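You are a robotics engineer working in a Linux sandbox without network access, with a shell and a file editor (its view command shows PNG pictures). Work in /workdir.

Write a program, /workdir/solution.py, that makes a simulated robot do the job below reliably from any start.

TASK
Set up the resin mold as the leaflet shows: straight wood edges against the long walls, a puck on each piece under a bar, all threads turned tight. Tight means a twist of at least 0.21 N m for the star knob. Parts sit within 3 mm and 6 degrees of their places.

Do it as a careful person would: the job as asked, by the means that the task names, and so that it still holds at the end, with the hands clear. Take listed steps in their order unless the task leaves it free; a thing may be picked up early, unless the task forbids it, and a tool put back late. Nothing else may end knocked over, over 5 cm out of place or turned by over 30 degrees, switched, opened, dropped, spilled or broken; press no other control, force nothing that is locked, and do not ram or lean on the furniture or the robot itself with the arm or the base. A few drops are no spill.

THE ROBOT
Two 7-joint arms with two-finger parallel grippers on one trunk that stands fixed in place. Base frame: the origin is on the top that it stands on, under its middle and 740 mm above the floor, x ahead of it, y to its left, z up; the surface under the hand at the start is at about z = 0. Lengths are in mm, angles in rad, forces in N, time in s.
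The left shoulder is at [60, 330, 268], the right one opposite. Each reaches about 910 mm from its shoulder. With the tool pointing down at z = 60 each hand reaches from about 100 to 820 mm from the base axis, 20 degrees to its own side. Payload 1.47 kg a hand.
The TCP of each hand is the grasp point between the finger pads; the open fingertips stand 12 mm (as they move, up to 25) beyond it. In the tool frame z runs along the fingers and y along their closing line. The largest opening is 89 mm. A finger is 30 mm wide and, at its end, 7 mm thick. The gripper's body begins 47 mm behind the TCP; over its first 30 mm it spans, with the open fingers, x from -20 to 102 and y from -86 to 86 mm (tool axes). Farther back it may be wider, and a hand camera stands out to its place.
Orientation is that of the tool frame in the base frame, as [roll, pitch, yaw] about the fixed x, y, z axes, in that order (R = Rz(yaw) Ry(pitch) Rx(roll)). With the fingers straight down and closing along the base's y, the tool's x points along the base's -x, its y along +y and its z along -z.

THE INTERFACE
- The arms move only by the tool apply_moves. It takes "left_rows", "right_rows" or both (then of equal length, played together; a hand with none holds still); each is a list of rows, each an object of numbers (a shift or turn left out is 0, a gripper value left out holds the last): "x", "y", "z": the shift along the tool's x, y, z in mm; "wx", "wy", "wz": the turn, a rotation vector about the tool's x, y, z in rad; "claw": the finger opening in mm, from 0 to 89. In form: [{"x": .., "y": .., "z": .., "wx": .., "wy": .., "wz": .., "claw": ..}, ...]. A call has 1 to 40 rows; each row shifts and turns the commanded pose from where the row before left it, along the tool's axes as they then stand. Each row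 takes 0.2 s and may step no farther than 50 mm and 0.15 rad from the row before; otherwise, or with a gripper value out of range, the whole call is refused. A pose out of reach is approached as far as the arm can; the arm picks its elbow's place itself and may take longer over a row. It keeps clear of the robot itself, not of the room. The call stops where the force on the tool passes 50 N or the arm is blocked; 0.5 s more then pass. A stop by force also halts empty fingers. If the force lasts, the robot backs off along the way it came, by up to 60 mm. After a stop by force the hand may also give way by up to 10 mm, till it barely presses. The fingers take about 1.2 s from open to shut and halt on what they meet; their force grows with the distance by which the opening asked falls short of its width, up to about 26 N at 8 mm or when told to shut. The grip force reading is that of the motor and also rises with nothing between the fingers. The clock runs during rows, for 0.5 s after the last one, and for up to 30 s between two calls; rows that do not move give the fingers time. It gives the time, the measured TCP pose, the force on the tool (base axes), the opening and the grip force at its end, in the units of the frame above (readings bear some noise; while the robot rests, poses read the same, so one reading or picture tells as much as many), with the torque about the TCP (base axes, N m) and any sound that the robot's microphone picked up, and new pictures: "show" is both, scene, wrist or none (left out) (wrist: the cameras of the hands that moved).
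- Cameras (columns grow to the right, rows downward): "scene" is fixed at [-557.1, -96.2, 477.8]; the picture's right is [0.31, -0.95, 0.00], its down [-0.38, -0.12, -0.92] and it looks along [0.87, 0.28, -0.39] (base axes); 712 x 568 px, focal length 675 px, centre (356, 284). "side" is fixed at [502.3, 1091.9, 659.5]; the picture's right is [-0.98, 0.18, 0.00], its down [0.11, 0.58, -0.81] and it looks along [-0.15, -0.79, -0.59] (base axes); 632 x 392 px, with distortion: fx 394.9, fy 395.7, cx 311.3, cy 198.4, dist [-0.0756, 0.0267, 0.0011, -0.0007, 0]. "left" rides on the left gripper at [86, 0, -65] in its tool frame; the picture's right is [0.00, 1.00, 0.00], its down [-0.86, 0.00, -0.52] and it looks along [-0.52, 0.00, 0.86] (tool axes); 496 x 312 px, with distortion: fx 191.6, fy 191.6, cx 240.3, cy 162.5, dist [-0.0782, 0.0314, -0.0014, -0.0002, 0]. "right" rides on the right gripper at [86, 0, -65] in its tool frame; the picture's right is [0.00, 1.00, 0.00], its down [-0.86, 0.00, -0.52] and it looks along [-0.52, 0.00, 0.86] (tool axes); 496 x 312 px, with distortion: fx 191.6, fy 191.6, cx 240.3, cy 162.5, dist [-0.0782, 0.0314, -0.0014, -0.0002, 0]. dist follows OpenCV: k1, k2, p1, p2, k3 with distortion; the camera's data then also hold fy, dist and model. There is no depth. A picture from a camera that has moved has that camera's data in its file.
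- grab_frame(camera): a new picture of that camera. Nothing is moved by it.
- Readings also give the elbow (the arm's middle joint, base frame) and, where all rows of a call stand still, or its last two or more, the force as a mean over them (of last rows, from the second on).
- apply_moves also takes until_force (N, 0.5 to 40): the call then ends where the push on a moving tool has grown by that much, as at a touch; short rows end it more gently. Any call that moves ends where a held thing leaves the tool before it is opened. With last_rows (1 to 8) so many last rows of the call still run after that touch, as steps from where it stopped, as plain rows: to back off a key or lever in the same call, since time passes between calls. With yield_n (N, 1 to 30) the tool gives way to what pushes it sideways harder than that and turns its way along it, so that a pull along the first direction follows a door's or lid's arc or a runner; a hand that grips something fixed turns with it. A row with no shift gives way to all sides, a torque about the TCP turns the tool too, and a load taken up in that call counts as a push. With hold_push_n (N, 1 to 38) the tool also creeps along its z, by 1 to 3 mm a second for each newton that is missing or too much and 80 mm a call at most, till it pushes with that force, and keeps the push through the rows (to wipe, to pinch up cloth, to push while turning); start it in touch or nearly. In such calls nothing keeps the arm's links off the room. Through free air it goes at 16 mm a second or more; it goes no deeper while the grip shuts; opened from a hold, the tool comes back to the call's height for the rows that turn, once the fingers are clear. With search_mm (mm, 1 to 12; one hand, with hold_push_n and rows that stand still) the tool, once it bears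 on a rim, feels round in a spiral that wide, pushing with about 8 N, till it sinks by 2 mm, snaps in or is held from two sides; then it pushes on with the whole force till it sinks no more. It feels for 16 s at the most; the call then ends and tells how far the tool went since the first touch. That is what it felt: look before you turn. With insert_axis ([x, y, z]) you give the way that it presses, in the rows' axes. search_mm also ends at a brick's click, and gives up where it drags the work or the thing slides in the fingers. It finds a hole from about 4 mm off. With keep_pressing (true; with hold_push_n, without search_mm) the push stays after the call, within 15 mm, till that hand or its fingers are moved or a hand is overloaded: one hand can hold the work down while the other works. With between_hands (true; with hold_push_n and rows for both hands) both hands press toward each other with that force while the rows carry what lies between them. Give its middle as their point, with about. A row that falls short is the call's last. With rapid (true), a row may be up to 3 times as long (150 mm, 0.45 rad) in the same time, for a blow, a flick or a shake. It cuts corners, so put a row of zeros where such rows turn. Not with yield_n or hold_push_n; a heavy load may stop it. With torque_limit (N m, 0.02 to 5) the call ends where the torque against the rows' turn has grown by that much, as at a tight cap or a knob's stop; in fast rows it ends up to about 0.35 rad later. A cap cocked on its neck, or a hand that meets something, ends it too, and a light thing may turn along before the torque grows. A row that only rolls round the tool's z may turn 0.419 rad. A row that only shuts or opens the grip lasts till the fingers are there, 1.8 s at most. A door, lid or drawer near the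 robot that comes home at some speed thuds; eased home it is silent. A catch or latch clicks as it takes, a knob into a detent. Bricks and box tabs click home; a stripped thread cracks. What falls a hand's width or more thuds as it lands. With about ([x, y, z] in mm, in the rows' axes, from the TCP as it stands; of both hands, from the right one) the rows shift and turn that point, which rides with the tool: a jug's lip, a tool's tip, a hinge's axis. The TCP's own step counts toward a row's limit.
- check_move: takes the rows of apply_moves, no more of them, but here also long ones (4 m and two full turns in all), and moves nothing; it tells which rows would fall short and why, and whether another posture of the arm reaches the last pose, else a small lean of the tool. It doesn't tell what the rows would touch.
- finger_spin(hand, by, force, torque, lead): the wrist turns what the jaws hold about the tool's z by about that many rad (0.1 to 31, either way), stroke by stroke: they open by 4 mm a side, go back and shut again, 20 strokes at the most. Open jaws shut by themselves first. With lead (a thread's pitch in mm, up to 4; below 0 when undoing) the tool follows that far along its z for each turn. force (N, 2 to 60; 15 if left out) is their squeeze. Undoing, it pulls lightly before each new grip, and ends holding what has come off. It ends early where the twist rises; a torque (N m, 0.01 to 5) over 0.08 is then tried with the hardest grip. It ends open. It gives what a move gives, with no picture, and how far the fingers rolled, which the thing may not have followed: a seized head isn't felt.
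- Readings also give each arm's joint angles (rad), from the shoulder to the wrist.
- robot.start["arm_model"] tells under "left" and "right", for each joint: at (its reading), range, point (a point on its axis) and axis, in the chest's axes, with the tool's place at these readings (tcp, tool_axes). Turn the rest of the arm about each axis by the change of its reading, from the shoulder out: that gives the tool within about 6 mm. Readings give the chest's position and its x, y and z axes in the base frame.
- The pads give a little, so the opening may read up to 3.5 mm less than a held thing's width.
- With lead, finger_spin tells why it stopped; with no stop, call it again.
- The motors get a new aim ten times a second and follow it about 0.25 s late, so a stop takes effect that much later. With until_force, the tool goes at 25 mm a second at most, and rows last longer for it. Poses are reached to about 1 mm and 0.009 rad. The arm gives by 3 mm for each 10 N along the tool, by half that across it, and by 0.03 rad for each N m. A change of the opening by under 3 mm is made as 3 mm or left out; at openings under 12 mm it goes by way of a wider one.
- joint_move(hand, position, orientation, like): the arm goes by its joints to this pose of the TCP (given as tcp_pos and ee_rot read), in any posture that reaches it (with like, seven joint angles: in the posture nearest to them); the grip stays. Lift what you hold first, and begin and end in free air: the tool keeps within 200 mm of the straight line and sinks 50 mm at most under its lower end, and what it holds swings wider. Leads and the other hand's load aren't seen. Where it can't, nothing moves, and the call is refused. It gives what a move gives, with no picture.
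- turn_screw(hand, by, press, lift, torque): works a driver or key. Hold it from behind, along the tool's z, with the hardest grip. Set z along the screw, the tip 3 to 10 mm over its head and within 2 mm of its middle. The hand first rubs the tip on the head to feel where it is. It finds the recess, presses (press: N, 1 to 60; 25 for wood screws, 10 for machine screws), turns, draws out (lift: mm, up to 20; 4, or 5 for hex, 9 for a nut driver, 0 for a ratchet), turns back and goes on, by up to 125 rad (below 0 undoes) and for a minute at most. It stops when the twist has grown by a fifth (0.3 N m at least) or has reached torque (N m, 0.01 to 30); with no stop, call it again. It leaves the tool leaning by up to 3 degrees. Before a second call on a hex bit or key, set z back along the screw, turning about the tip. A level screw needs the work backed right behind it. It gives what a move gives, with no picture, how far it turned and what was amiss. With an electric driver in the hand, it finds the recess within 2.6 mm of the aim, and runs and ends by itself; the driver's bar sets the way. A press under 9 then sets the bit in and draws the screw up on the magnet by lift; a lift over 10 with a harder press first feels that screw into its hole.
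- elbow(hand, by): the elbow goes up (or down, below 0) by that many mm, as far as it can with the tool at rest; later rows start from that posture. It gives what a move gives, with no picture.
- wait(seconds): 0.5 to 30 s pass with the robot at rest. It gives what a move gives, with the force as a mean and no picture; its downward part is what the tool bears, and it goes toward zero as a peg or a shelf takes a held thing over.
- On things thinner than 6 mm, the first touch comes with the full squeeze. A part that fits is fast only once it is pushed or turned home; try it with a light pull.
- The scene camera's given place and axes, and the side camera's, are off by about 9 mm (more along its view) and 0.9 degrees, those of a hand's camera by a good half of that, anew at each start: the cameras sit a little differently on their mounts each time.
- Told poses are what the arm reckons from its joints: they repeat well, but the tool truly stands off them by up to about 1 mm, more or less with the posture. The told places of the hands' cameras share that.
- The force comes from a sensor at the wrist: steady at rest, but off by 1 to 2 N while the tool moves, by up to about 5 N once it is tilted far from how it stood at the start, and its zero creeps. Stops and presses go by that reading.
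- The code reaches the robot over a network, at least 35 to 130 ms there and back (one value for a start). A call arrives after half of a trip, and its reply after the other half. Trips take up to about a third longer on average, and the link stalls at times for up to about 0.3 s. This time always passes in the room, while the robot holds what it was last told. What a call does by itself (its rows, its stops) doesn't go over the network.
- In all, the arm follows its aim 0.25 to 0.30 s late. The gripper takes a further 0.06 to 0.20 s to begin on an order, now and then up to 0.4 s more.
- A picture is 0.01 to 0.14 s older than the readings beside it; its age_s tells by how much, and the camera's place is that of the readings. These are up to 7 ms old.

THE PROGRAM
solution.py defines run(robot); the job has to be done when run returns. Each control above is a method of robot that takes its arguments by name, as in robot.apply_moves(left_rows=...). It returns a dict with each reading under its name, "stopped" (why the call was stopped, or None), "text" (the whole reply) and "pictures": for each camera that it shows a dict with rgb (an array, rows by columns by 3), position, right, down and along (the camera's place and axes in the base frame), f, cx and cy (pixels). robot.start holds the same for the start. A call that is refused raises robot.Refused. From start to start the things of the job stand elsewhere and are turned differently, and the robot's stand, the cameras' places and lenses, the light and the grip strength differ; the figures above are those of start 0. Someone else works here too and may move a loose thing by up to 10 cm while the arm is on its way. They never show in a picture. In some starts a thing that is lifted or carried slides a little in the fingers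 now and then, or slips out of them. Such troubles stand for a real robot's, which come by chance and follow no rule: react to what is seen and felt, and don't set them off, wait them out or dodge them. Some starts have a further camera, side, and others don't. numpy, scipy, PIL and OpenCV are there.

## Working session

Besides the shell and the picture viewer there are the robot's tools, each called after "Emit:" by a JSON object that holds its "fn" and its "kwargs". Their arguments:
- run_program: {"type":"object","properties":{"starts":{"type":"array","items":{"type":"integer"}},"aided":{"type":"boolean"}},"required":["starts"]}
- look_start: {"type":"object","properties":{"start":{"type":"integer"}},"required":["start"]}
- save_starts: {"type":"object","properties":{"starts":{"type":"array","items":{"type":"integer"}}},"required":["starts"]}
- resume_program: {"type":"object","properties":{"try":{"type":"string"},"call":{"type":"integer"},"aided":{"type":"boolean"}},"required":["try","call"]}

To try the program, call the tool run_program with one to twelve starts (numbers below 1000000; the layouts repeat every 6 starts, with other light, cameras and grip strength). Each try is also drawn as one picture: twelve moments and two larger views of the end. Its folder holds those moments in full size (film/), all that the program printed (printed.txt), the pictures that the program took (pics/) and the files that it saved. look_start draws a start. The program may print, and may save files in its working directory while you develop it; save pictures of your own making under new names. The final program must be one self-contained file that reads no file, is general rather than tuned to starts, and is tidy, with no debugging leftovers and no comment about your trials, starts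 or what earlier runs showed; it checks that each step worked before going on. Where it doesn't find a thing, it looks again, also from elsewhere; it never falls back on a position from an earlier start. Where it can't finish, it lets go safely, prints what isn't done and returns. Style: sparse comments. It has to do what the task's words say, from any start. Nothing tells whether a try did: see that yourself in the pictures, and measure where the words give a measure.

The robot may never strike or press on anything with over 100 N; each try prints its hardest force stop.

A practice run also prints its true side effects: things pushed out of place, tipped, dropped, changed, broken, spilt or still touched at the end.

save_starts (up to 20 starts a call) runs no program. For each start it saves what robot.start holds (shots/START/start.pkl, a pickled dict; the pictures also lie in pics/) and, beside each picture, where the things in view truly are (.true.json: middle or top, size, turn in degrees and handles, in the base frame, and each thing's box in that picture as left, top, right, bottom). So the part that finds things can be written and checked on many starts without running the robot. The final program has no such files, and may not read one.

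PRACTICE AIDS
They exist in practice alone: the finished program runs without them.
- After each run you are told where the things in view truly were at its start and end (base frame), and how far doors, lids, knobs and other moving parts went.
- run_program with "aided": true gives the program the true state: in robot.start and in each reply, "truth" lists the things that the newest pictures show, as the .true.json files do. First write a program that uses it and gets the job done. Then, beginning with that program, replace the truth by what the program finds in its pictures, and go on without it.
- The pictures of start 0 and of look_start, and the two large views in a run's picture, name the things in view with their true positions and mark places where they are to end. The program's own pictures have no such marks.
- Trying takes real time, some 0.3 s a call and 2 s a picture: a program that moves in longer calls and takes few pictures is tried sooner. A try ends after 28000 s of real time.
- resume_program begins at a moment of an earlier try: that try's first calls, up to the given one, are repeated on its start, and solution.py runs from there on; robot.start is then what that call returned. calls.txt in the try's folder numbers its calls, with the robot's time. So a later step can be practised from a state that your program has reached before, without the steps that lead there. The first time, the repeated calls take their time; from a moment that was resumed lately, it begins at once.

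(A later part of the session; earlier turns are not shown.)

Emit:
{"fn": "run_program", "kwargs": {"starts": [95,98,99,100,101,102]}}

```text
start 95: the program ran to its end; ended at 1445 s after 639 calls; force stops 0; side effects: none; picture: runs/036_start95/film.png
truly, at the start (base frame, mm): mold base middle [380.0, 162.0, 40.0], turned -133.0 degrees; long wall middle [518.0, 485.0, 20.0], turned -118.0 degrees; long wall middle [581.0, 412.0, 20.0], turned -137.0 degrees; cross wall middle [567.0, 301.0, 20.0], turned -37.0 degrees; cross wall middle [579.0, 166.0, 20.0], turned -57.0 degrees; cross wall middle [694.0, 309.0, 20.0], turned -62.0 degrees; walnut piece middle [81.0, 147.0, 12.0], turned -117.0 degrees; red puck middle [161.0, -155.0, 8.0], turned -140.0 degrees; walnut piece middle [146.0, 39.0, 12.0], turned -147.0 degrees; red puck middle [96.0, -212.0, 8.0], turned -113.0 degrees; maple piece middle [224.0, 13.0, 12.0], turned -142.0 degrees; red puck middle [263.0, -261.0, 8.0], turned -102.0 degrees; maple piece middle [77.0, -117.0, 12.0], turned -120.0 degrees; red puck middle [206.0, -283.0, 8.0], turned -113.0 degrees; clamp bar middle [242.0, -68.0, 5.0], turned -37.0 degrees; clamp bar middle [346.0, -83.0, 5.0], turned -50.0 degrees
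truly, at the end (base frame, mm): mold base middle [379.0, 163.0, 40.0], turned -132.0 degrees; long wall middle [430.0, 117.0, 35.0], turned 48.0 degrees; long wall middle [328.0, 209.0, 35.0], turned -132.0 degrees; cross wall middle [379.0, 163.0, 35.0], turned -132.0 degrees; cross wall middle [454.0, 246.0, 35.0], turned -132.0 degrees; cross wall middle [303.0, 80.0, 35.0], turned -132.0 degrees; walnut piece middle [313.0, 146.0, 27.0], turned -132.0 degrees; red puck middle [372.0, 93.0, 47.0], turned 179.0 degrees; walnut piece middle [388.0, 230.0, 27.0], turned -132.0 degrees; red puck middle [311.0, 149.0, 47.0], turned 85.0 degrees; maple piece middle [444.0, 179.0, 27.0], turned 48.0 degrees; red puck middle [387.0, 230.0, 47.0], turned 176.0 degrees; maple piece middle [369.0, 96.0, 27.0], turned 48.0 degrees; red puck middle [446.0, 177.0, 47.0], turned -154.0 degrees; clamp bar middle [417.0, 204.0, 60.0], turned -132.0 degrees; clamp bar middle [342.0, 121.0, 60.0], turned 48.0 degrees
Trying again: the puck was not gripped
The mold is set up.

start 98: the program ran to its end; ended at 1733 s after 733 calls; force stops 0; side effects: none; picture: runs/036_start98/film.png
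truly, at the start (base frame, mm): mold base middle [371.0, 217.0, 40.0], turned -137.0 degrees; long wall middle [525.0, 508.0, 20.0], turned -150.0 degrees; long wall middle [598.0, 484.0, 20.0], turned -134.0 degrees; cross wall middle [554.0, 381.0, 20.0], turned -46.0 degrees; cross wall middle [629.0, 331.0, 20.0], turned -54.0 degrees; cross wall middle [706.0, 505.0, 20.0], turned -49.0 degrees; walnut piece middle [137.0, 189.0, 12.0], turned -133.0 degrees; red puck middle [297.0, -109.0, 8.0], turned -169.0 degrees; walnut piece middle [33.0, 186.0, 12.0], turned -120.0 degrees; red puck middle [106.0, -127.0, 8.0], turned -166.0 degrees; maple piece middle [187.0, 61.0, 12.0], turned -134.0 degrees; red puck middle [272.0, -153.0, 8.0], turned -133.0 degrees; maple piece middle [83.0, -69.0, 12.0], turned -132.0 degrees; red puck middle [189.0, -144.0, 8.0], turned -160.0 degrees; clamp bar middle [247.0, -8.0, 5.0], turned -47.0 degrees; clamp bar middle [273.0, -42.0, 5.0], turned -45.0 degrees
truly, at the end (base frame, mm): mold base middle [369.0, 216.0, 40.0], turned -136.0 degrees; long wall middle [321.0, 265.0, 35.0], turned -136.0 degrees; long wall middle [415.0, 168.0, 35.0], turned 44.0 degrees; cross wall middle [449.0, 294.0, 35.0], turned 44.0 degrees; cross wall middle [368.0, 216.0, 35.0], turned 44.0 degrees; cross wall middle [287.0, 138.0, 35.0], turned -136.0 degrees; walnut piece middle [302.0, 204.0, 27.0], turned -136.0 degrees; red puck middle [300.0, 207.0, 47.0], turned -5.0 degrees; walnut piece middle [382.0, 281.0, 27.0], turned -136.0 degrees; red puck middle [437.0, 226.0, 47.0], turned 148.0 degrees; maple piece middle [434.0, 228.0, 27.0], turned 44.0 degrees; red puck middle [357.0, 148.0, 47.0], turned 61.0 degrees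; maple piece middle [353.0, 150.0, 27.0], turned 44.0 degrees; red puck middle [381.0, 285.0, 47.0], turned 35.0 degrees; clamp bar middle [409.0, 255.0, 60.0], turned 44.0 degrees; clamp bar middle [328.0, 178.0, 60.0], turned 44.0 degrees
Trying again: the walnut piece has turned in the fingers
Trying again: the walnut piece has turned in the fingers
Trying again: the right arm cannot go on: it found no way there; nothing moved
The mold is set up.

start 99: the program ran to its end; ended at 1263 s after 564 calls; force stops 0; side effects: none; picture: runs/036_start99/film.png
truly, at the start (base frame, mm): mold base middle [440.0, -156.0, 40.0], turned -40.0 degrees; long wall middle [119.0, -5.0, 20.0], turned -50.0 degrees; long wall middle [159.0, 48.0, 20.0], turned -49.0 degrees; cross wall middle [271.0, 5.0, 20.0], turned 45.0 degrees; cross wall middle [267.0, 59.0, 20.0], turned 42.0 degrees; cross wall middle [159.0, 116.0, 20.0], turned 50.0 degrees; walnut piece middle [432.0, -466.0, 12.0], turned -46.0 degrees; red puck middle [804.0, -346.0, 8.0], turned -61.0 degrees; walnut piece middle [616.0, -542.0, 12.0], turned -7.0 degrees; red puck middle [785.0, -500.0, 8.0], turned -17.0 degrees; maple piece middle [563.0, -375.0, 12.0], turned -45.0 degrees; red puck middle [730.0, -431.0, 8.0], turned -10.0 degrees; maple piece middle [664.0, -462.0, 12.0], turned -49.0 degrees; red puck middle [868.0, -420.0, 8.0], turned -33.0 degrees; clamp bar middle [647.0, -344.0, 5.0], turned 35.0 degrees; clamp bar middle [691.0, -285.0, 5.0], turned 48.0 degrees
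truly, at the end (base frame, mm): mold base middle [438.0, -156.0, 40.0], turned -41.0 degrees; long wall middle [394.0, -207.0, 35.0], turned -41.0 degrees; long wall middle [482.0, -104.0, 35.0], turned 140.0 degrees; cross wall middle [524.0, -228.0, 35.0], turned -41.0 degrees; cross wall middle [438.0, -155.0, 35.0], turned 140.0 degrees; cross wall middle [353.0, -82.0, 35.0], turned 139.0 degrees; walnut piece middle [372.0, -147.0, 27.0], turned -41.0 degrees; red puck middle [422.0, -88.0, 47.0], turned -12.0 degrees; walnut piece middle [457.0, -221.0, 27.0], turned -41.0 degrees; red puck middle [454.0, -223.0, 47.0], turned -148.0 degrees; maple piece middle [420.0, -91.0, 27.0], turned 140.0 degrees; red puck middle [507.0, -161.0, 47.0], turned 39.0 degrees; maple piece middle [506.0, -164.0, 27.0], turned 140.0 degrees; red puck middle [370.0, -149.0, 47.0], turned -164.0 degrees; clamp bar middle [396.0, -119.0, 60.0], turned 139.0 degrees; clamp bar middle [481.0, -192.0, 60.0], turned 139.0 degrees
The mold is set up.

start 100: the program ran to its end; ended at 1464 s after 649 calls; force stops 0; side effects: none; picture: runs/036_start100/film.png
truly, at the start (base frame, mm): mold base middle [374.0, 197.0, 40.0], turned -134.0 degrees; long wall middle [498.0, 518.0, 20.0], turned -154.0 degrees; long wall middle [590.0, 477.0, 20.0], turned -133.0 degrees; cross wall middle [556.0, 374.0, 20.0], turned -43.0 degrees; cross wall middle [655.0, 332.0, 20.0], turned -60.0 degrees; cross wall middle [744.0, 455.0, 20.0], turned -61.0 degrees; walnut piece middle [143.0, 178.0, 12.0], turned -155.0 degrees; red puck middle [203.0, -180.0, 8.0], turned -119.0 degrees; walnut piece middle [24.0, 116.0, 12.0], turned -137.0 degrees; red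 puck middle [26.0, -94.0, 8.0], turned -157.0 degrees; maple piece middle [213.0, 59.0, 12.0], turned -134.0 degrees; red puck middle [324.0, -125.0, 8.0], turned -111.0 degrees; maple piece middle [101.0, -29.0, 12.0], turned -133.0 degrees; red puck middle [77.0, -146.0, 8.0], turned -106.0 degrees; clamp bar middle [229.0, -12.0, 5.0], turned -36.0 degrees; clamp bar middle [280.0, -64.0, 5.0], turned -44.0 degrees
truly, at the end (base frame, mm): mold base middle [373.0, 195.0, 40.0], turned -135.0 degrees; long wall middle [324.0, 243.0, 35.0], turned -135.0 degrees; long wall middle [421.0, 147.0, 35.0], turned 46.0 degrees; cross wall middle [451.0, 276.0, 35.0], turned -135.0 degrees; cross wall middle [373.0, 195.0, 35.0], turned -134.0 degrees; cross wall middle [295.0, 114.0, 35.0], turned -135.0 degrees; walnut piece middle [307.0, 182.0, 27.0], turned -135.0 degrees; red puck middle [440.0, 207.0, 47.0], turned -103.0 degrees; walnut piece middle [385.0, 261.0, 27.0], turned -135.0 degrees; red puck middle [305.0, 183.0, 47.0], turned -172.0 degrees; maple piece middle [438.0, 209.0, 27.0], turned 46.0 degrees; red puck middle [383.0, 264.0, 47.0], turned 55.0 degrees; maple piece middle [359.0, 128.0, 27.0], turned 46.0 degrees; red puck middle [363.0, 125.0, 47.0], turned -151.0 degrees; clamp bar middle [412.0, 235.0, 60.0], turned 45.0 degrees; clamp bar middle [334.0, 155.0, 60.0], turned -135.0 degrees
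Trying again: the walnut piece has turned in the fingers
Trying again: the walnut piece is not where it was
The mold is set up.

start 101: the program ran to its end; ended at 1330 s after 568 calls; force stops 0; side effects: none; picture: runs/036_start101/film.png
truly, at the start (base frame, mm): mold base middle [380.0, 162.0, 40.0], turned -133.0 degrees; long wall middle [518.0, 485.0, 20.0], turned -118.0 degrees; long wall middle [581.0, 412.0, 20.0], turned -137.0 degrees; cross wall middle [567.0, 301.0, 20.0], turned -37.0 degrees; cross wall middle [579.0, 166.0, 20.0], turned -57.0 degrees; cross wall middle [694.0, 309.0, 20.0], turned -62.0 degrees; walnut piece middle [81.0, 147.0, 12.0], turned -117.0 degrees; red puck middle [161.0, -155.0, 8.0], turned -140.0 degrees; walnut piece middle [146.0, 39.0, 12.0], turned -147.0 degrees; red puck middle [96.0, -212.0, 8.0], turned -113.0 degrees; maple piece middle [224.0, 13.0, 12.0], turned -142.0 degrees; red puck middle [263.0, -261.0, 8.0], turned -102.0 degrees; maple piece middle [77.0, -117.0, 12.0], turned -120.0 degrees; red puck middle [206.0, -283.0, 8.0], turned -113.0 degrees; clamp bar middle [242.0, -68.0, 5.0], turned -37.0 degrees; clamp bar middle [346.0, -83.0, 5.0], turned -50.0 degrees
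truly, at the end (base frame, mm): mold base middle [379.0, 158.0, 40.0], turned -133.0 degrees; long wall middle [428.0, 112.0, 35.0], turned 48.0 degrees; long wall middle [328.0, 205.0, 35.0], turned -133.0 degrees; cross wall middle [379.0, 158.0, 35.0], turned -133.0 degrees; cross wall middle [454.0, 241.0, 35.0], turned -133.0 degrees; cross wall middle [302.0, 76.0, 35.0], turned -133.0 degrees; walnut piece middle [312.0, 142.0, 27.0], turned -133.0 degrees; red puck middle [370.0, 89.0, 47.0], turned 178.0 degrees; walnut piece middle [389.0, 225.0, 27.0], turned -133.0 degrees; red puck middle [311.0, 145.0, 47.0], turned 84.0 degrees; maple piece middle [443.0, 173.0, 27.0], turned 48.0 degrees; red puck middle [445.0, 172.0, 47.0], turned -114.0 degrees; maple piece middle [367.0, 91.0, 27.0], turned 47.0 degrees; red puck middle [387.0, 226.0, 47.0], turned -156.0 degrees; clamp bar middle [417.0, 199.0, 60.0], turned -133.0 degrees; clamp bar middle [341.0, 117.0, 60.0], turned 47.0 degrees
The mold is set up.

start 102: the program ran to its end; ended at 5007 s after 2086 calls; force stops 0; side effects: none; picture: runs/036_start102/film.png
truly, at the start (base frame, mm): mold base middle [388.0, 201.0, 40.0], turned -129.0 degrees; long wall middle [524.0, 534.0, 20.0], turned -112.0 degrees; long wall middle [573.0, 452.0, 20.0], turned -135.0 degrees; cross wall middle [576.0, 360.0, 20.0], turned -60.0 degrees; cross wall middle [615.0, 318.0, 20.0], turned -57.0 degrees; cross wall middle [772.0, 396.0, 20.0], turned -14.0 degrees; walnut piece middle [139.0, 281.0, 12.0], turned -133.0 degrees; red puck middle [289.0, -127.0, 8.0], turned -123.0 degrees; walnut piece middle [80.0, 147.0, 12.0], turned -121.0 degrees; red puck middle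 [46.0, -141.0, 8.0], turned -111.0 degrees; maple piece middle [186.0, 60.0, 12.0], turned -142.0 degrees; red puck middle [228.0, -180.0, 8.0], turned -121.0 degrees; maple piece middle [89.0, -43.0, 12.0], turned -138.0 degrees; red puck middle [306.0, -202.0, 8.0], turned -142.0 degrees; clamp bar middle [237.0, -8.0, 5.0], turned -51.0 degrees; clamp bar middle [273.0, -42.0, 5.0], turned -45.0 degrees
truly, at the end (base frame, mm): mold base middle [389.0, 201.0, 40.0], turned -129.0 degrees; long wall middle [442.0, 158.0, 35.0], turned 51.0 degrees; long wall middle [336.0, 243.0, 35.0], turned 51.0 degrees; cross wall middle [389.0, 200.0, 35.0], turned 51.0 degrees; cross wall middle [460.0, 287.0, 35.0], turned 52.0 degrees; cross wall middle [795.0, 386.0, 6.0], turned 153.0 degrees; walnut piece middle [139.0, 281.0, 12.0], turned -133.0 degrees; red puck middle [289.0, -127.0, 8.0], turned -123.0 degrees; walnut piece middle [80.0, 147.0, 12.0], turned -121.0 degrees; red puck middle [46.0, -141.0, 8.0], turned -111.0 degrees; maple piece middle [186.0, 60.0, 12.0], turned -142.0 degrees; red puck middle [228.0, -180.0, 8.0], turned -121.0 degrees; maple piece middle [89.0, -43.0, 12.0], turned -138.0 degrees; red puck middle [306.0, -202.0, 8.0], turned -142.0 degrees; clamp bar middle [237.0, -8.0, 5.0], turned -51.0 degrees; clamp bar middle [273.0, -42.0, 5.0], turned -45.0 degrees
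Trying again: the long wall slipped out
Trying again: the long wall slipped out
Trying again: the cross wall is not where it was
Trying again: the cross wall slipped out
Trying again: the cross wall was not gripped
Trying again: a cross wall was not found
Trying again: a cross wall was not found
Trying again: a cross wall was not found
Trying again: a cross wall was not found
Trying again: a cross wall was not found
Trying again: a cross wall was not found
Trying again: a cross wall was not found
Trying again: a cross wall was not found
Trying again: a cross wall was not found
Trying again: a cross wall was not found
Trying again: a cross wall was not found
Stopped: a cross wall could not be fitted
Not done: 1 x cross wall, 2 x walnut piece, 2 x maple piece, 4 x puck, 2 x clamp bar, 4 x star knob
```

```bash
cd /workdir && ls runs/036_start102 && ls runs/036_start102/pics | wc -l && cat runs/036_start102/printed.txt | head -40 && cat tools/sheet.py && cat dev/plain.py
```

```text
calls.txt
film
film.png
pics
printed.txt
solution.py
1560
Trying again: the long wall slipped out
Trying again: the long wall slipped out
Trying again: the cross wall is not where it was
Trying again: the cross wall slipped out
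Trying again: the cross wall was not gripped
Trying again: a cross wall was not found
Trying again: a cross wall was not found
Trying again: a cross wall was not found
Trying again: a cross wall was not found
Trying again: a cross wall was not found
Trying again: a cross wall was not found
Trying again: a cross wall was not found
Trying again: a cross wall was not found
Trying again: a cross wall was not found
Trying again: a cross wall was not found
Trying again: a cross wall was not found
Stopped: a cross wall could not be fitted
Not done: 1 x cross wall, 2 x walnut piece, 2 x maple piece, 4 x puck, 2 x clamp bar, 4 x star knob
import sys,glob,cv2,numpy as np
# sheet.py RUN cols scale n1 n2 a:b -> view/a.png from a plain run's pics/
d=glob.glob(f'/workdir/runs/{sys.argv[1]}*')[0]; cols,sc=int(sys.argv[2]),float(sys.argv[3])
F={int(f.split('/')[-1].split('_')[0]):f for f in glob.glob(d+'/pics/*_left.png')+glob.glob(d+'/pics/*_right.png')}
N=[]
for a in sys.argv[4:]:
    lo,hi=(list(map(int,a.split(':')))*2)[:2]; N+=[n for n in sorted(F) if lo<=n<=hi]
ims=[]
for n in N:
    im=cv2.resize(cv2.imread(F[n]),None,fx=sc,fy=sc,interpolation=cv2.INTER_CUBIC if sc>1 else cv2.INTER_AREA); cv2.putText(im,F[n].split('/')[-1][:-4],(4,14),0,.5,(0,255,255),1); ims.append(im)
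ims+=[0*ims[0]]*(-len(ims)%cols)
cv2.imwrite('/workdir/view/a.png',np.vstack([np.hstack(ims[i:i+cols]) for i in range(0,len(ims),cols)]))
"""Views from a plain run's pics/ folder, calibrated from its survey."""
import sys,json,glob,cv2,numpy as np,types
sys.path.insert(0,'/workdir/dev')
from sol import *
np.set_printoptions(precision=2,suppress=True,linewidth=200)
class Run:
    def __init__(s,name,upto=52):
        s.d=glob.glob(f'/workdir/runs/{name}*')[0]+'/pics/'
        s.arms={h:types.SimpleNamespace(name=h,mount=np.zeros(6),opening=89,green=np.array([115.,140,112])) for h in('left','right')}
        s.F={int(f.split('/')[-1].split('_')[0]):f for f in glob.glob(s.d+'*_left.png')+glob.glob(s.d+'*_right.png')}
        S=[s.V(n) for n in sorted(s.F) if 0<n<=upto]; A=list(s.arms.values())
        found=detect(S,BASE,((-100,-900),(1000,900)),lambda P:P[...,2]<0)
        s.base=calibrate(S,calibrate(S,found[0][1],A),A); s.S=S
        for a in A: centre_on_fingers(S,a)
    def V(s,n,w=89):
        f=s.F[n]; h=f.split('_')[-1][:-4]
        p=json.load(open(f[:-3]+'json')); p['rgb']=cv2.imread(f)[...,::-1]; s.arms[h].opening=w
        v=View(p,s.arms[h]); v.green=s.arms[h].green
        v.logs=np.log((cv2.GaussianBlur(v.rgb,(0,0),0.6)+6)/v.green)
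        return v
```

View /workdir/runs/036_start102/film.png

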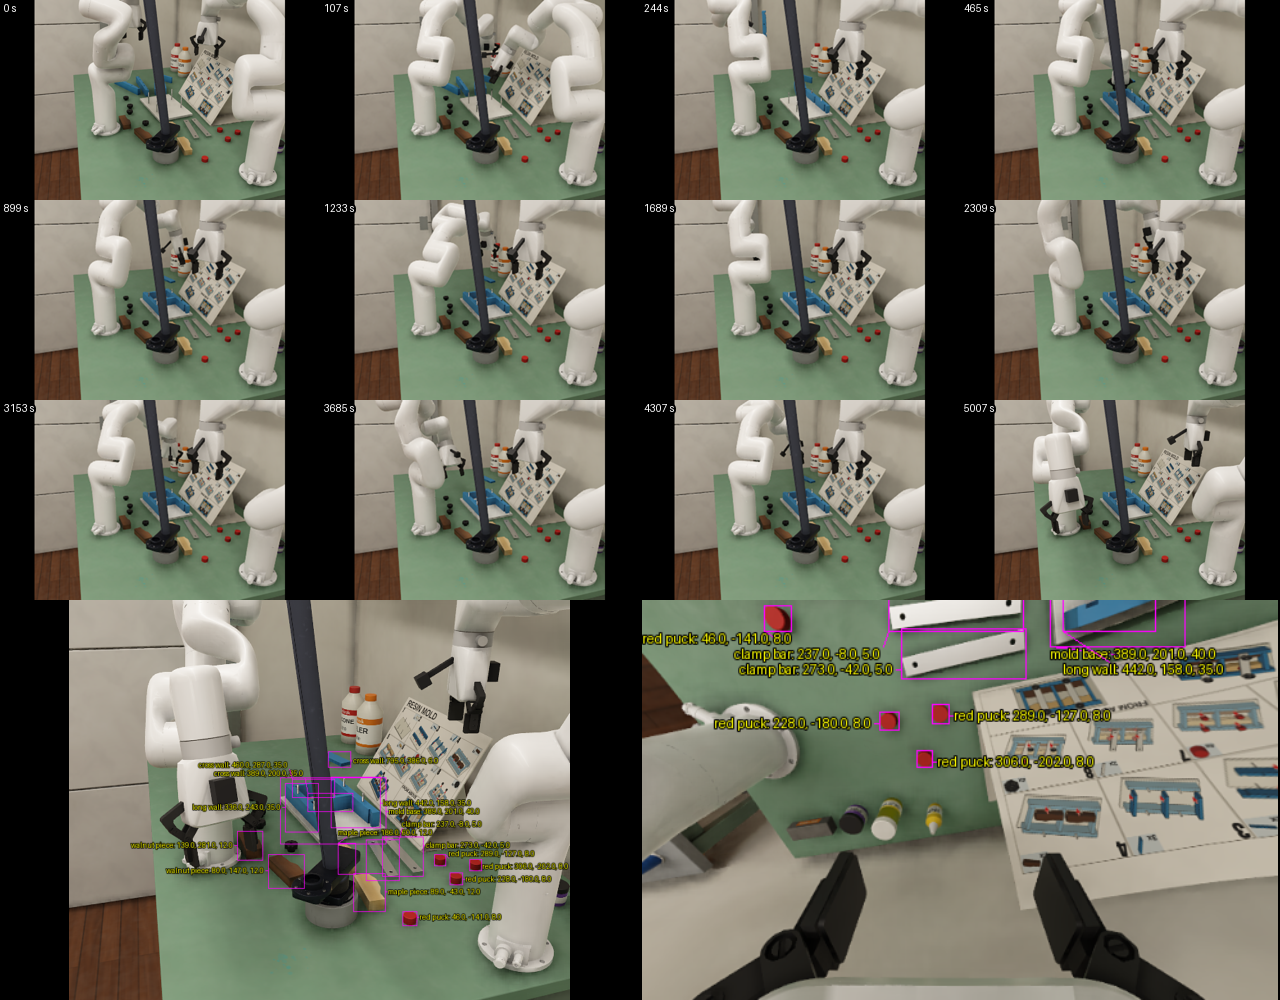

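```bash
cd /workdir && cat src/m1_geo.py src/m2_kin.py
```

```text
"""Sets up the resin mold: walls, wood, pucks, bars and star knobs. Lengths in mm."""
import itertools
from collections import Counter
from contextlib import contextmanager
from functools import reduce

import cv2
import numpy as np
from scipy import ndimage
from scipy.sparse.csgraph import dijkstra
from scipy.spatial.transform import Rotation as Rot


class Trouble(Exception):
    """A step did not work out and may be tried again."""


FAULTS = (Trouble, ValueError, IndexError, cv2.error)  # the fits can fail on an odd picture


def log(*a):
    pass


# ---------------------------------------------------------------- geometry

X, Y, Z = np.eye(3)


def norm(v):
    return np.sqrt(np.einsum("...i,...i", v, v))


def unit(v):
    return v / np.maximum(norm(v), 1e-9)[..., None]


def rz(a):
    c, s, o = np.cos(a), np.sin(a), np.zeros_like(a, float)
    return np.stack([c, -s, o, s, c, o, o, o, o + 1], -1).reshape(np.shape(a) + (3, 3))


def ry(a):
    c, s, o = np.cos(a), np.sin(a), np.zeros_like(a, float)
    return np.stack([c, o, s, o, o + 1, o, -s, o, c], -1).reshape(np.shape(a) + (3, 3))


def frame(R, p=(0, 0, 0)):
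    T = np.eye(4)
    T[:3, :3], T[:3, 3] = R, p
    return T


def at(x=0.0, y=0.0, z=0.0, yaw=0.0):
    return frame(rz(yaw), (x, y, z))


def raised(T, by):
    return at(z=by) @ T


def above(T, by):
    """A tool pose drawn upward, square to its fingers' closing line."""
    return at(*by * unit(Z - T[2, 1] * T[:3, 1])) @ T


def twist(v):
    return frame(Rot.from_rotvec(v[3:]).as_matrix(), v[:3])


def inv(T):
    return frame(T[:3, :3].T, -T[:3, :3].T @ T[:3, 3])


def apply(T, P):
    return P @ T[:3, :3].T + T[:3, 3]


def between(A, B):
    D = inv(A) @ B
    return np.r_[D[:3, 3], Rot.from_matrix(D[:3, :3]).as_rotvec()]


def yaw_of(T):
    return np.arctan2(T[1, 0], T[0, 0])


def upright(T):
    return T[2, 2] > 0.7


def lifted(P, z):
    return np.concatenate([P, np.full(P.shape[:-1] + (1,), float(z))], -1)


def beyond(*excess):
    """Signed distance from a solid, given how far points lie outside it in each direction."""
    return np.sqrt(sum(np.maximum(d, 0) ** 2 for d in excess)) + np.minimum(reduce(np.maximum, excess), 0)


def box_distance(P, half, height):
    return beyond(abs(P[..., 0]) - half[0], abs(P[..., 1]) - half[1], abs(P[..., 2] - height / 2) - height / 2)


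def post_distance(P, x, y, radius, top):
    return beyond(np.sqrt((P[..., 0] - x) ** 2 + (P[..., 1] - y) ** 2) - radius, P[..., 2] - top)


def ball_gaps(C, r, D, s):
    """Clearance of each ball (C, r) from the balls (D, s), for many postures."""
    square = norm(C)[:, None] ** 2 + norm(D)[..., None] ** 2 - 2 * D @ C.swapaxes(1, 2)
    return (np.sqrt(abs(square)) - s[:, None]).min(1) - r


def densest(P, radius):
    """The points about the place where they lie thickest."""
    near = norm(P[::1 + len(P) // 200, None] - P) < radius
    return P[near[near.sum(1).argmax()]] if len(P) else P


def grid(low, high, cell):
    return np.stack(np.meshgrid(*[np.arange(a, b, cell) for a, b in zip(low, high)], indexing="ij"), -1)


def rectangle(length, width):
    return np.array([[-1, -1], [1, -1], [1, 1], [-1, 1]]) * [length / 2, width / 2]


def circle(radius, count=24):
    a = np.linspace(0, 2 * np.pi, count, endpoint=False)
    return radius * np.c_[np.cos(a), np.sin(a)]


def rim(polygon, step):
    """Points along a counterclockwise polygon and their outward normals."""
    points, normals = [], []
    for a, b in zip(polygon, np.roll(polygon, -1, 0)):
        count = max(1, int(norm(b - a) / step))
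        for t in (np.arange(count) + 1) / (count + 1):
            points.append(a + t * (b - a))
            normals.append(unit(b - a)[::-1] * [1, -1])
    return np.array(points), np.array(normals)


def subdivided(points, step):
    runs = [np.linspace(a, b, 1 + int(norm(b - a) / step), endpoint=False) for a, b in zip(points, points[1:])]
    return np.vstack([*runs, points[-1]])


def surface(outline, sections):
    """Points all over a solid, and their outward normals scaled by the area that each stands for.

    Each section scales the outline in x and y and lifts it to a height.
    """
    size = np.r_[abs(outline).max(0), 1]
    step = np.clip(size[0] / 20, 2.5, 5)
    ring = lifted(subdivided(np.r_[outline, outline[:1]], step), 1)
    mesh = subdivided(np.array(sections) * size, 0.8 * step)[:, None] / size * ring
    a, b, c, d = mesh[:-1, :-1], mesh[:-1, 1:], mesh[1:, 1:], mesh[1:, :-1]
    points, facets = (a + b + c + d).reshape(-1, 3) / 4, np.cross(c - a, d - b).reshape(-1, 3) / 2
    order = np.random.default_rng(0).permutation(np.nonzero(norm(facets) > 0.01)[0])
    return points[order], facets[order]


# ---------------------------------------------------------------- the kit

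class Kind:
    def __init__(self, name, colour, outline, height, ways, holes=(), bore=3.6, foot=0, bevel=0.0):
        self.name, self.colour, self.outline, self.height, self.bevel = name, colour, outline, height, bevel
        self.ways = ways  # orientations that look alike; 0 for round parts
        self.foot = foot  # height at which the outline begins
        self.half = abs(outline).max(0)
        self.points, self.normals = rim(outline, 2 if self.half[1] < 30 else 3)
        self.bores = np.array([p + (x, 0) for x in holes for p in circle(bore, 16)]).reshape(-1, 2)
        self.bore_normals = np.tile(-circle(1, 16), (len(holes), 1))
        cells = grid(0.8 - self.half, self.half, 1.5 if self.half[1] < 30 else 10).reshape(-1, 2)
        depth, turned = (np.array([cv2.pointPolygonTest(np.float32(outline), p, True) for p in (s * cells).tolist()])
                         for s in (1, -1))
        self.inside = cells[depth > 2]
        self.notches = cells[(depth < -1) & (turned > 1.5)]
        self.centre = height / 2 * Z
        hub = [(0.55, 0, 0), (0.55, 0.55, 0), (0.55, 0.55, foot)] if foot else [(1, 0, 0)]
        self.skin, self.facets = surface(outline, hub + [(1, 1, foot), (1, 1, height), (1, 0, height)])
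        self.reversible = not foot and np.allclose(*[np.sort(s * outline[:, 0] + 1e3 * outline[:, 1]) for s in (1, -1)])
        sides = [Z, X, Y] if ways else [Z, X]
        # The sides that can be up when it rests.
        self.sides = sides if self.reversible else sides + ([-Z, unit(1.15 * X + Z)] if foot else [-Z, -X, -Y])

    def turns(self, flips=False):
        """The turns that leave the part looking the same; on request also those that turn it over."""
        count = self.ways or 12
        turns = [at(yaw=2 * np.pi * i / count) for i in range(count)]
        return turns + [T @ frame(ry(np.pi), 2 * self.centre) for T in turns if flips and self.reversible]

    def rest(self, up):
        """The pose in which the part rests over the origin with that side up."""
        ahead = unit(Z - up[2] * up) if up[0] else X
        R = np.array([ahead, np.cross(up, ahead), up])
        return frame(R, -R @ self.centre - ((self.skin - self.centre) @ up).min() * Z)

    def span(self, T):
        """How low and how high the part reaches in that pose."""
        extent = abs(T[2, :3]) @ np.r_[self.half, self.height / 2]
        return apply(T, self.centre)[2] + np.array([-extent, extent])

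    def distance(self, P):
        if self.ways:
            return box_distance(P, self.half, self.height)
        return beyond(norm(P[..., :2]) - self.half[0], abs(P[..., 2] - self.height / 2) - self.height / 2)


def grooved_wall():
    notches = [[(x + 6.5, 10), (x + 6.5, 5), (x - 6.5, 5), (x - 6.5, 10)] for x in (112, 0, -112)]
    return np.array([(-128, -10), (128, -10), (128, 10), *sum(notches, []), (-128, 10)], float)


def live_edge(widths):
    x = np.r_[-49, np.arange(-45, 46, 5), 49]
    y = np.r_[widths[0], widths, widths[-1]] - 20.5
    return np.array([(-49, -20.5), (49, -20.5), *zip(x[::-1], y[::-1])])


BASE = Kind("base", "white", rectangle(280, 180), 14.5, 2)
LONG = Kind("long wall", "blue", grooved_wall(), 40, 1, (-56, 56))
CROSS = Kind("cross wall", "blue", rectangle(124, 12), 40, 2)
WALNUT = Kind("walnut piece", "brown", live_edge([31.4, 30.4, 30.3, 31, 31.8, 32.2, 32.3, 32.7, 34, 36.6,
                                                  39.2, 40.4, 40.5, 39.9, 39.2, 39, 39, 38.1, 36.5]), 24, 1)
MAPLE = Kind("maple piece", "tan", live_edge([32.8, 34, 36, 38.5, 40.4, 40.8, 40.5, 39.6, 39.2, 39.2,
                                              38.8, 37.4, 35.5, 33, 31.4, 30.6, 31.2, 31.8, 32.4]), 24, 1)
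PUCK = Kind("puck", "red", circle(12.5), 16, 0, bevel=0.45)
BAR = Kind("clamp bar", "white", rectangle(168, 24), 10, 2, (-68, 68))
KNOB = Kind("star knob", "black", circle(14.6), 20, 0, (0,), bore=3.0, foot=8)
WOOD = (WALNUT, MAPLE)

STUDS = [(x, y) for x in (-56, 56) for y in (-68, 68)]
STUD_TOP = 79

# The leaflet's steps: each kind and its places on the base, whose +y points to the leaflet.
STEPS = [
    (LONG, [at(0, 68, 15, np.pi), at(0, -68, 15)]),
    (CROSS, [at(x, 0, 15, np.pi / 2) for x in (0, -112, 112)]),
    (WALNUT, [at(x, -37.5, 15) for x in (-56, 56)]),
    (MAPLE, [at(x, 37.5, 15, np.pi) for x in (-56, 56)]),
    (PUCK, [at(x, y, 39) for x in (-56, 56) for y in (-40, 40)]),
    (BAR, [at(x, 0, 55, np.pi / 2) for x in (-56, 56)]),
    (KNOB, [at(x, y, 65) for x, y in STUDS]),
]


# ---------------------------------------------------------------- the robot's shape

UPPER = np.array([52.5, 0, 293.0])
FORE = np.array([-77.5, 0, 342.5])
HAND = np.array([-76.0, 0, 246.8])
FLIP = np.diag([-1.0, -1.0, 1.0])
DOWN = np.diag([1.0, -1.0, -1.0])
CAMERA = frame(ry(-0.543) @ rz(np.pi / 2), (85.7, 0, -65.2))
OPEN = 89.0

# Capsules of the left arm: link, both ends, radius.
LINKS = [
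    (0, (0, 0, -110), (0, 20, 0), 46), (1, (0, -72, 0), (0, -72, 95), 46), (1, (0, -36, 105), (0, 0, 115), 46),
    (1, (0, 0, 150), (0, 0, 220), 45), (2, (-30, -8, -40), (0, -20, 0), 45), (3, (0, 55, 0), (-77.5, 35, 70), 44),
    (3, (-77.5, 0, 100), (-77.5, 0, 170), 42), (4, (0, 20, -140), (0, 40, -110), 36),
    (4, (0, 40, -75), (0, 40, 0), 35), (5, (0, -25, 0), (-76, 0, 0), 43), (5, (-76, 0, 35), (-76, 0, 100), 41)]


def reach_of_tips(opening):
    return np.sqrt(54.7 ** 2 - (opening / 2 - 9.5) ** 2) - 30


def hand_balls(opening):
    """The gripper as balls (x, y, z, radius) in the tool frame."""
    tip, y = reach_of_tips(opening), opening / 2
    side = [(x, y + 3.5, tip - z, 3.5) for x in np.linspace(-12, 12, 5) for z in (3, 9, 16, 24, 33, 42)]
    side += [(x, y + r, tip - z, r) for x in (-3, 3) for z, r in ((17, 6), (24, 6), (32, 6), (43, 7.5), (58, 13))]
    side += [(x, 37 + 0.81 * y, tip - z, 12) for x in (-6, 6) for z in (68, 80)]
    side += [(0, 45, -88, 18), (0, 24, -68, 24), (0, 16, -100, 33), (0, 12, -130, 35)]
    side += [(-46, 9, z, 17) for z in (-91, -109)]
    middle = [(0, 0, -68, 24), (91, 0, -81, 25), (60, 0, -105, 10)]
    return np.vstack([side, np.array(side) * [1, -1, 1, 1], middle])


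class Chain:
    def __init__(self, start, hand):
        model = start["arm_model"][hand]
        self.shoulder = np.add(model["point"][0], start["chest position"])
        self.range = np.array(model["range"])
        up = np.sign(model["axis"][0][2])
        self.sign = np.array([up, 1, up, 1, up, 1, up])
        balls = [(link, p * [1, -up, 1], r) for link, a, b, r in LINKS
                 for p in np.linspace(a, b, 2 + int(norm(np.subtract(a, b)) / 45))]
        self.link, self.centre, self.radius = map(np.array, zip(*balls))

    def frames(self, q):
        q = np.asarray(q) * self.sign
        R, axes = np.eye(3), []
        for j in range(7):
            R = R @ (ry if j % 2 else rz)(q[..., j])
            axes.append(R)
        elbow = self.shoulder + axes[2] @ UPPER
        wrist = elbow + axes[3] @ FORE
        return axes, elbow, wrist, wrist + axes[5] @ HAND, R @ FLIP

    def pose(self, q):
        p, R = self.frames(q)[3:]
        return frame(R, p)

    def balls(self, Q, hand):
        """Centres and radii of the balls of the arm and of the given hand, for many postures."""
        axes, elbow, wrist, p, R = self.frames(Q)
        origins = [0 * elbow + self.shoulder, elbow, wrist]
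        parts = [origins[k // 2][:, None] + self.centre[self.link == k] @ axes[k].swapaxes(1, 2) for k in range(6)]
        parts.append(p[:, None] + hand[:, :3] @ R.swapaxes(1, 2))
        return np.concatenate(parts, 1), np.r_[self.radius, hand[:, 3]]

    def postures(self, T, count=120):
        """The postures that reach a tool pose, sampled over the last joint."""
        q7 = np.linspace(-2.85, 2.85, count)
        R6 = T[:3, :3] @ FLIP @ rz(-q7)
        reach = T[:3, 3] - R6 @ HAND - self.shoulder
        l1, l2 = norm(UPPER), norm(FORE)
        bend = (norm(reach) ** 2 - l1 ** 2 - l2 ** 2) / (2 * l1 * l2)
        keep = abs(bend) < 0.985
        q7, R6, u = q7[keep], R6[keep], unit(reach[keep])
        q4 = np.arccos(bend[keep]) + np.arctan2(UPPER[0], UPPER[2]) - np.arctan2(FORE[0], FORE[2])
        w = unit(UPPER + ry(q4) @ FORE)
        fore = ry(q4)[..., 2]
        along = (fore * w).sum(-1)
        across = fore - along[:, None] * w
        lean = (R6[..., 1] * u).sum(-1)
        e1 = R6[..., 1] - lean[:, None] * u
        cos = -along * lean / np.maximum(norm(across) * norm(e1), 1e-9)
        e1, across = unit(e1), unit(across)
        found = []
        for side in (1, -1):
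            n = cos[:, None] * e1 + side * np.sqrt(np.clip(1 - cos ** 2, 0, 1))[:, None] * np.cross(u, e1)
            R3 = np.stack([u, n, np.cross(u, n)], -1) @ np.stack([w, across, np.cross(w, across)], -2)
            M = (R3 @ ry(q4)).swapaxes(1, 2) @ R6
            q5, q6 = np.arctan2(-M[:, 0, 1], M[:, 1, 1]), np.arctan2(-M[:, 2, 0], M[:, 2, 2])
            for s in (1, -1):
                q1 = np.arctan2(s * R3[:, 1, 2], s * R3[:, 0, 2])
                q2 = s * np.arccos(np.clip(R3[:, 2, 2], -1, 1))
                q3 = np.arctan2(s * R3[:, 2, 1], -s * R3[:, 2, 0])
                found.append((np.stack([q1, q2, q3, q4, q5, q6, q7], -1) * self.sign)[abs(cos) <= 1])
        Q = np.concatenate(found)
        return Q[(self.slack(Q) > 0.2) & (abs(Q[:, 2]) < 1.9) & (abs(Q[:, 4]) < 1.9)]

    def folded(self, radius, z):
        """The plain posture with the tool straight down, so far ahead of the shoulder and so high."""
        wrist = np.array([radius + HAND[0], z + HAND[2] - self.shoulder[2]])
        l1, l2 = norm(UPPER), norm(FORE)
        bend = np.arccos((wrist @ wrist - l1 ** 2 - l2 ** 2) / (2 * l1 * l2))
        q2 = np.arctan2(*wrist) - np.arctan2(l2 * np.sin(bend), l1 + l2 * np.cos(bend)) - np.arctan2(*UPPER[::2])
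        q4 = bend + np.arctan2(*UPPER[::2]) - np.arctan2(*FORE[::2])
        return np.array([0, q2, 0, q4, 0, np.pi - q2 - q4, 0])

    def slack(self, q):
        return np.minimum(q - self.range[:, 0], self.range[:, 1] - q).min(-1)

    def jacobian(self, q):
        axes, elbow, wrist, p, R = self.frames(q)
        pivots = [self.shoulder] * 3 + [elbow, wrist, wrist, p]
        columns = []
        for j in range(7):
            axis = axes[j][..., 1 if j % 2 else 2] * self.sign[j]
            columns.append(np.concatenate([np.cross(axis, p - pivots[j]) / 300, axis], -1))
        return np.stack(columns, -1), p, R

    def follow(self, q, T):
        """The posture that a short straight move to T leads to."""
        for _ in range(3):
            J, p, R = self.jacobian(q)
            turn = Rot.from_matrix(T[:3, :3] @ R.swapaxes(-1, -2)).as_rotvec()
            error = np.concatenate([(T[:3, 3] - p) / 300, turn], -1)
            Jt = J.swapaxes(-1, -2)
            q = q + (Jt @ np.linalg.solve(J @ Jt + 1e-4 * np.eye(6), error[..., None]))[..., 0]
        return q
```

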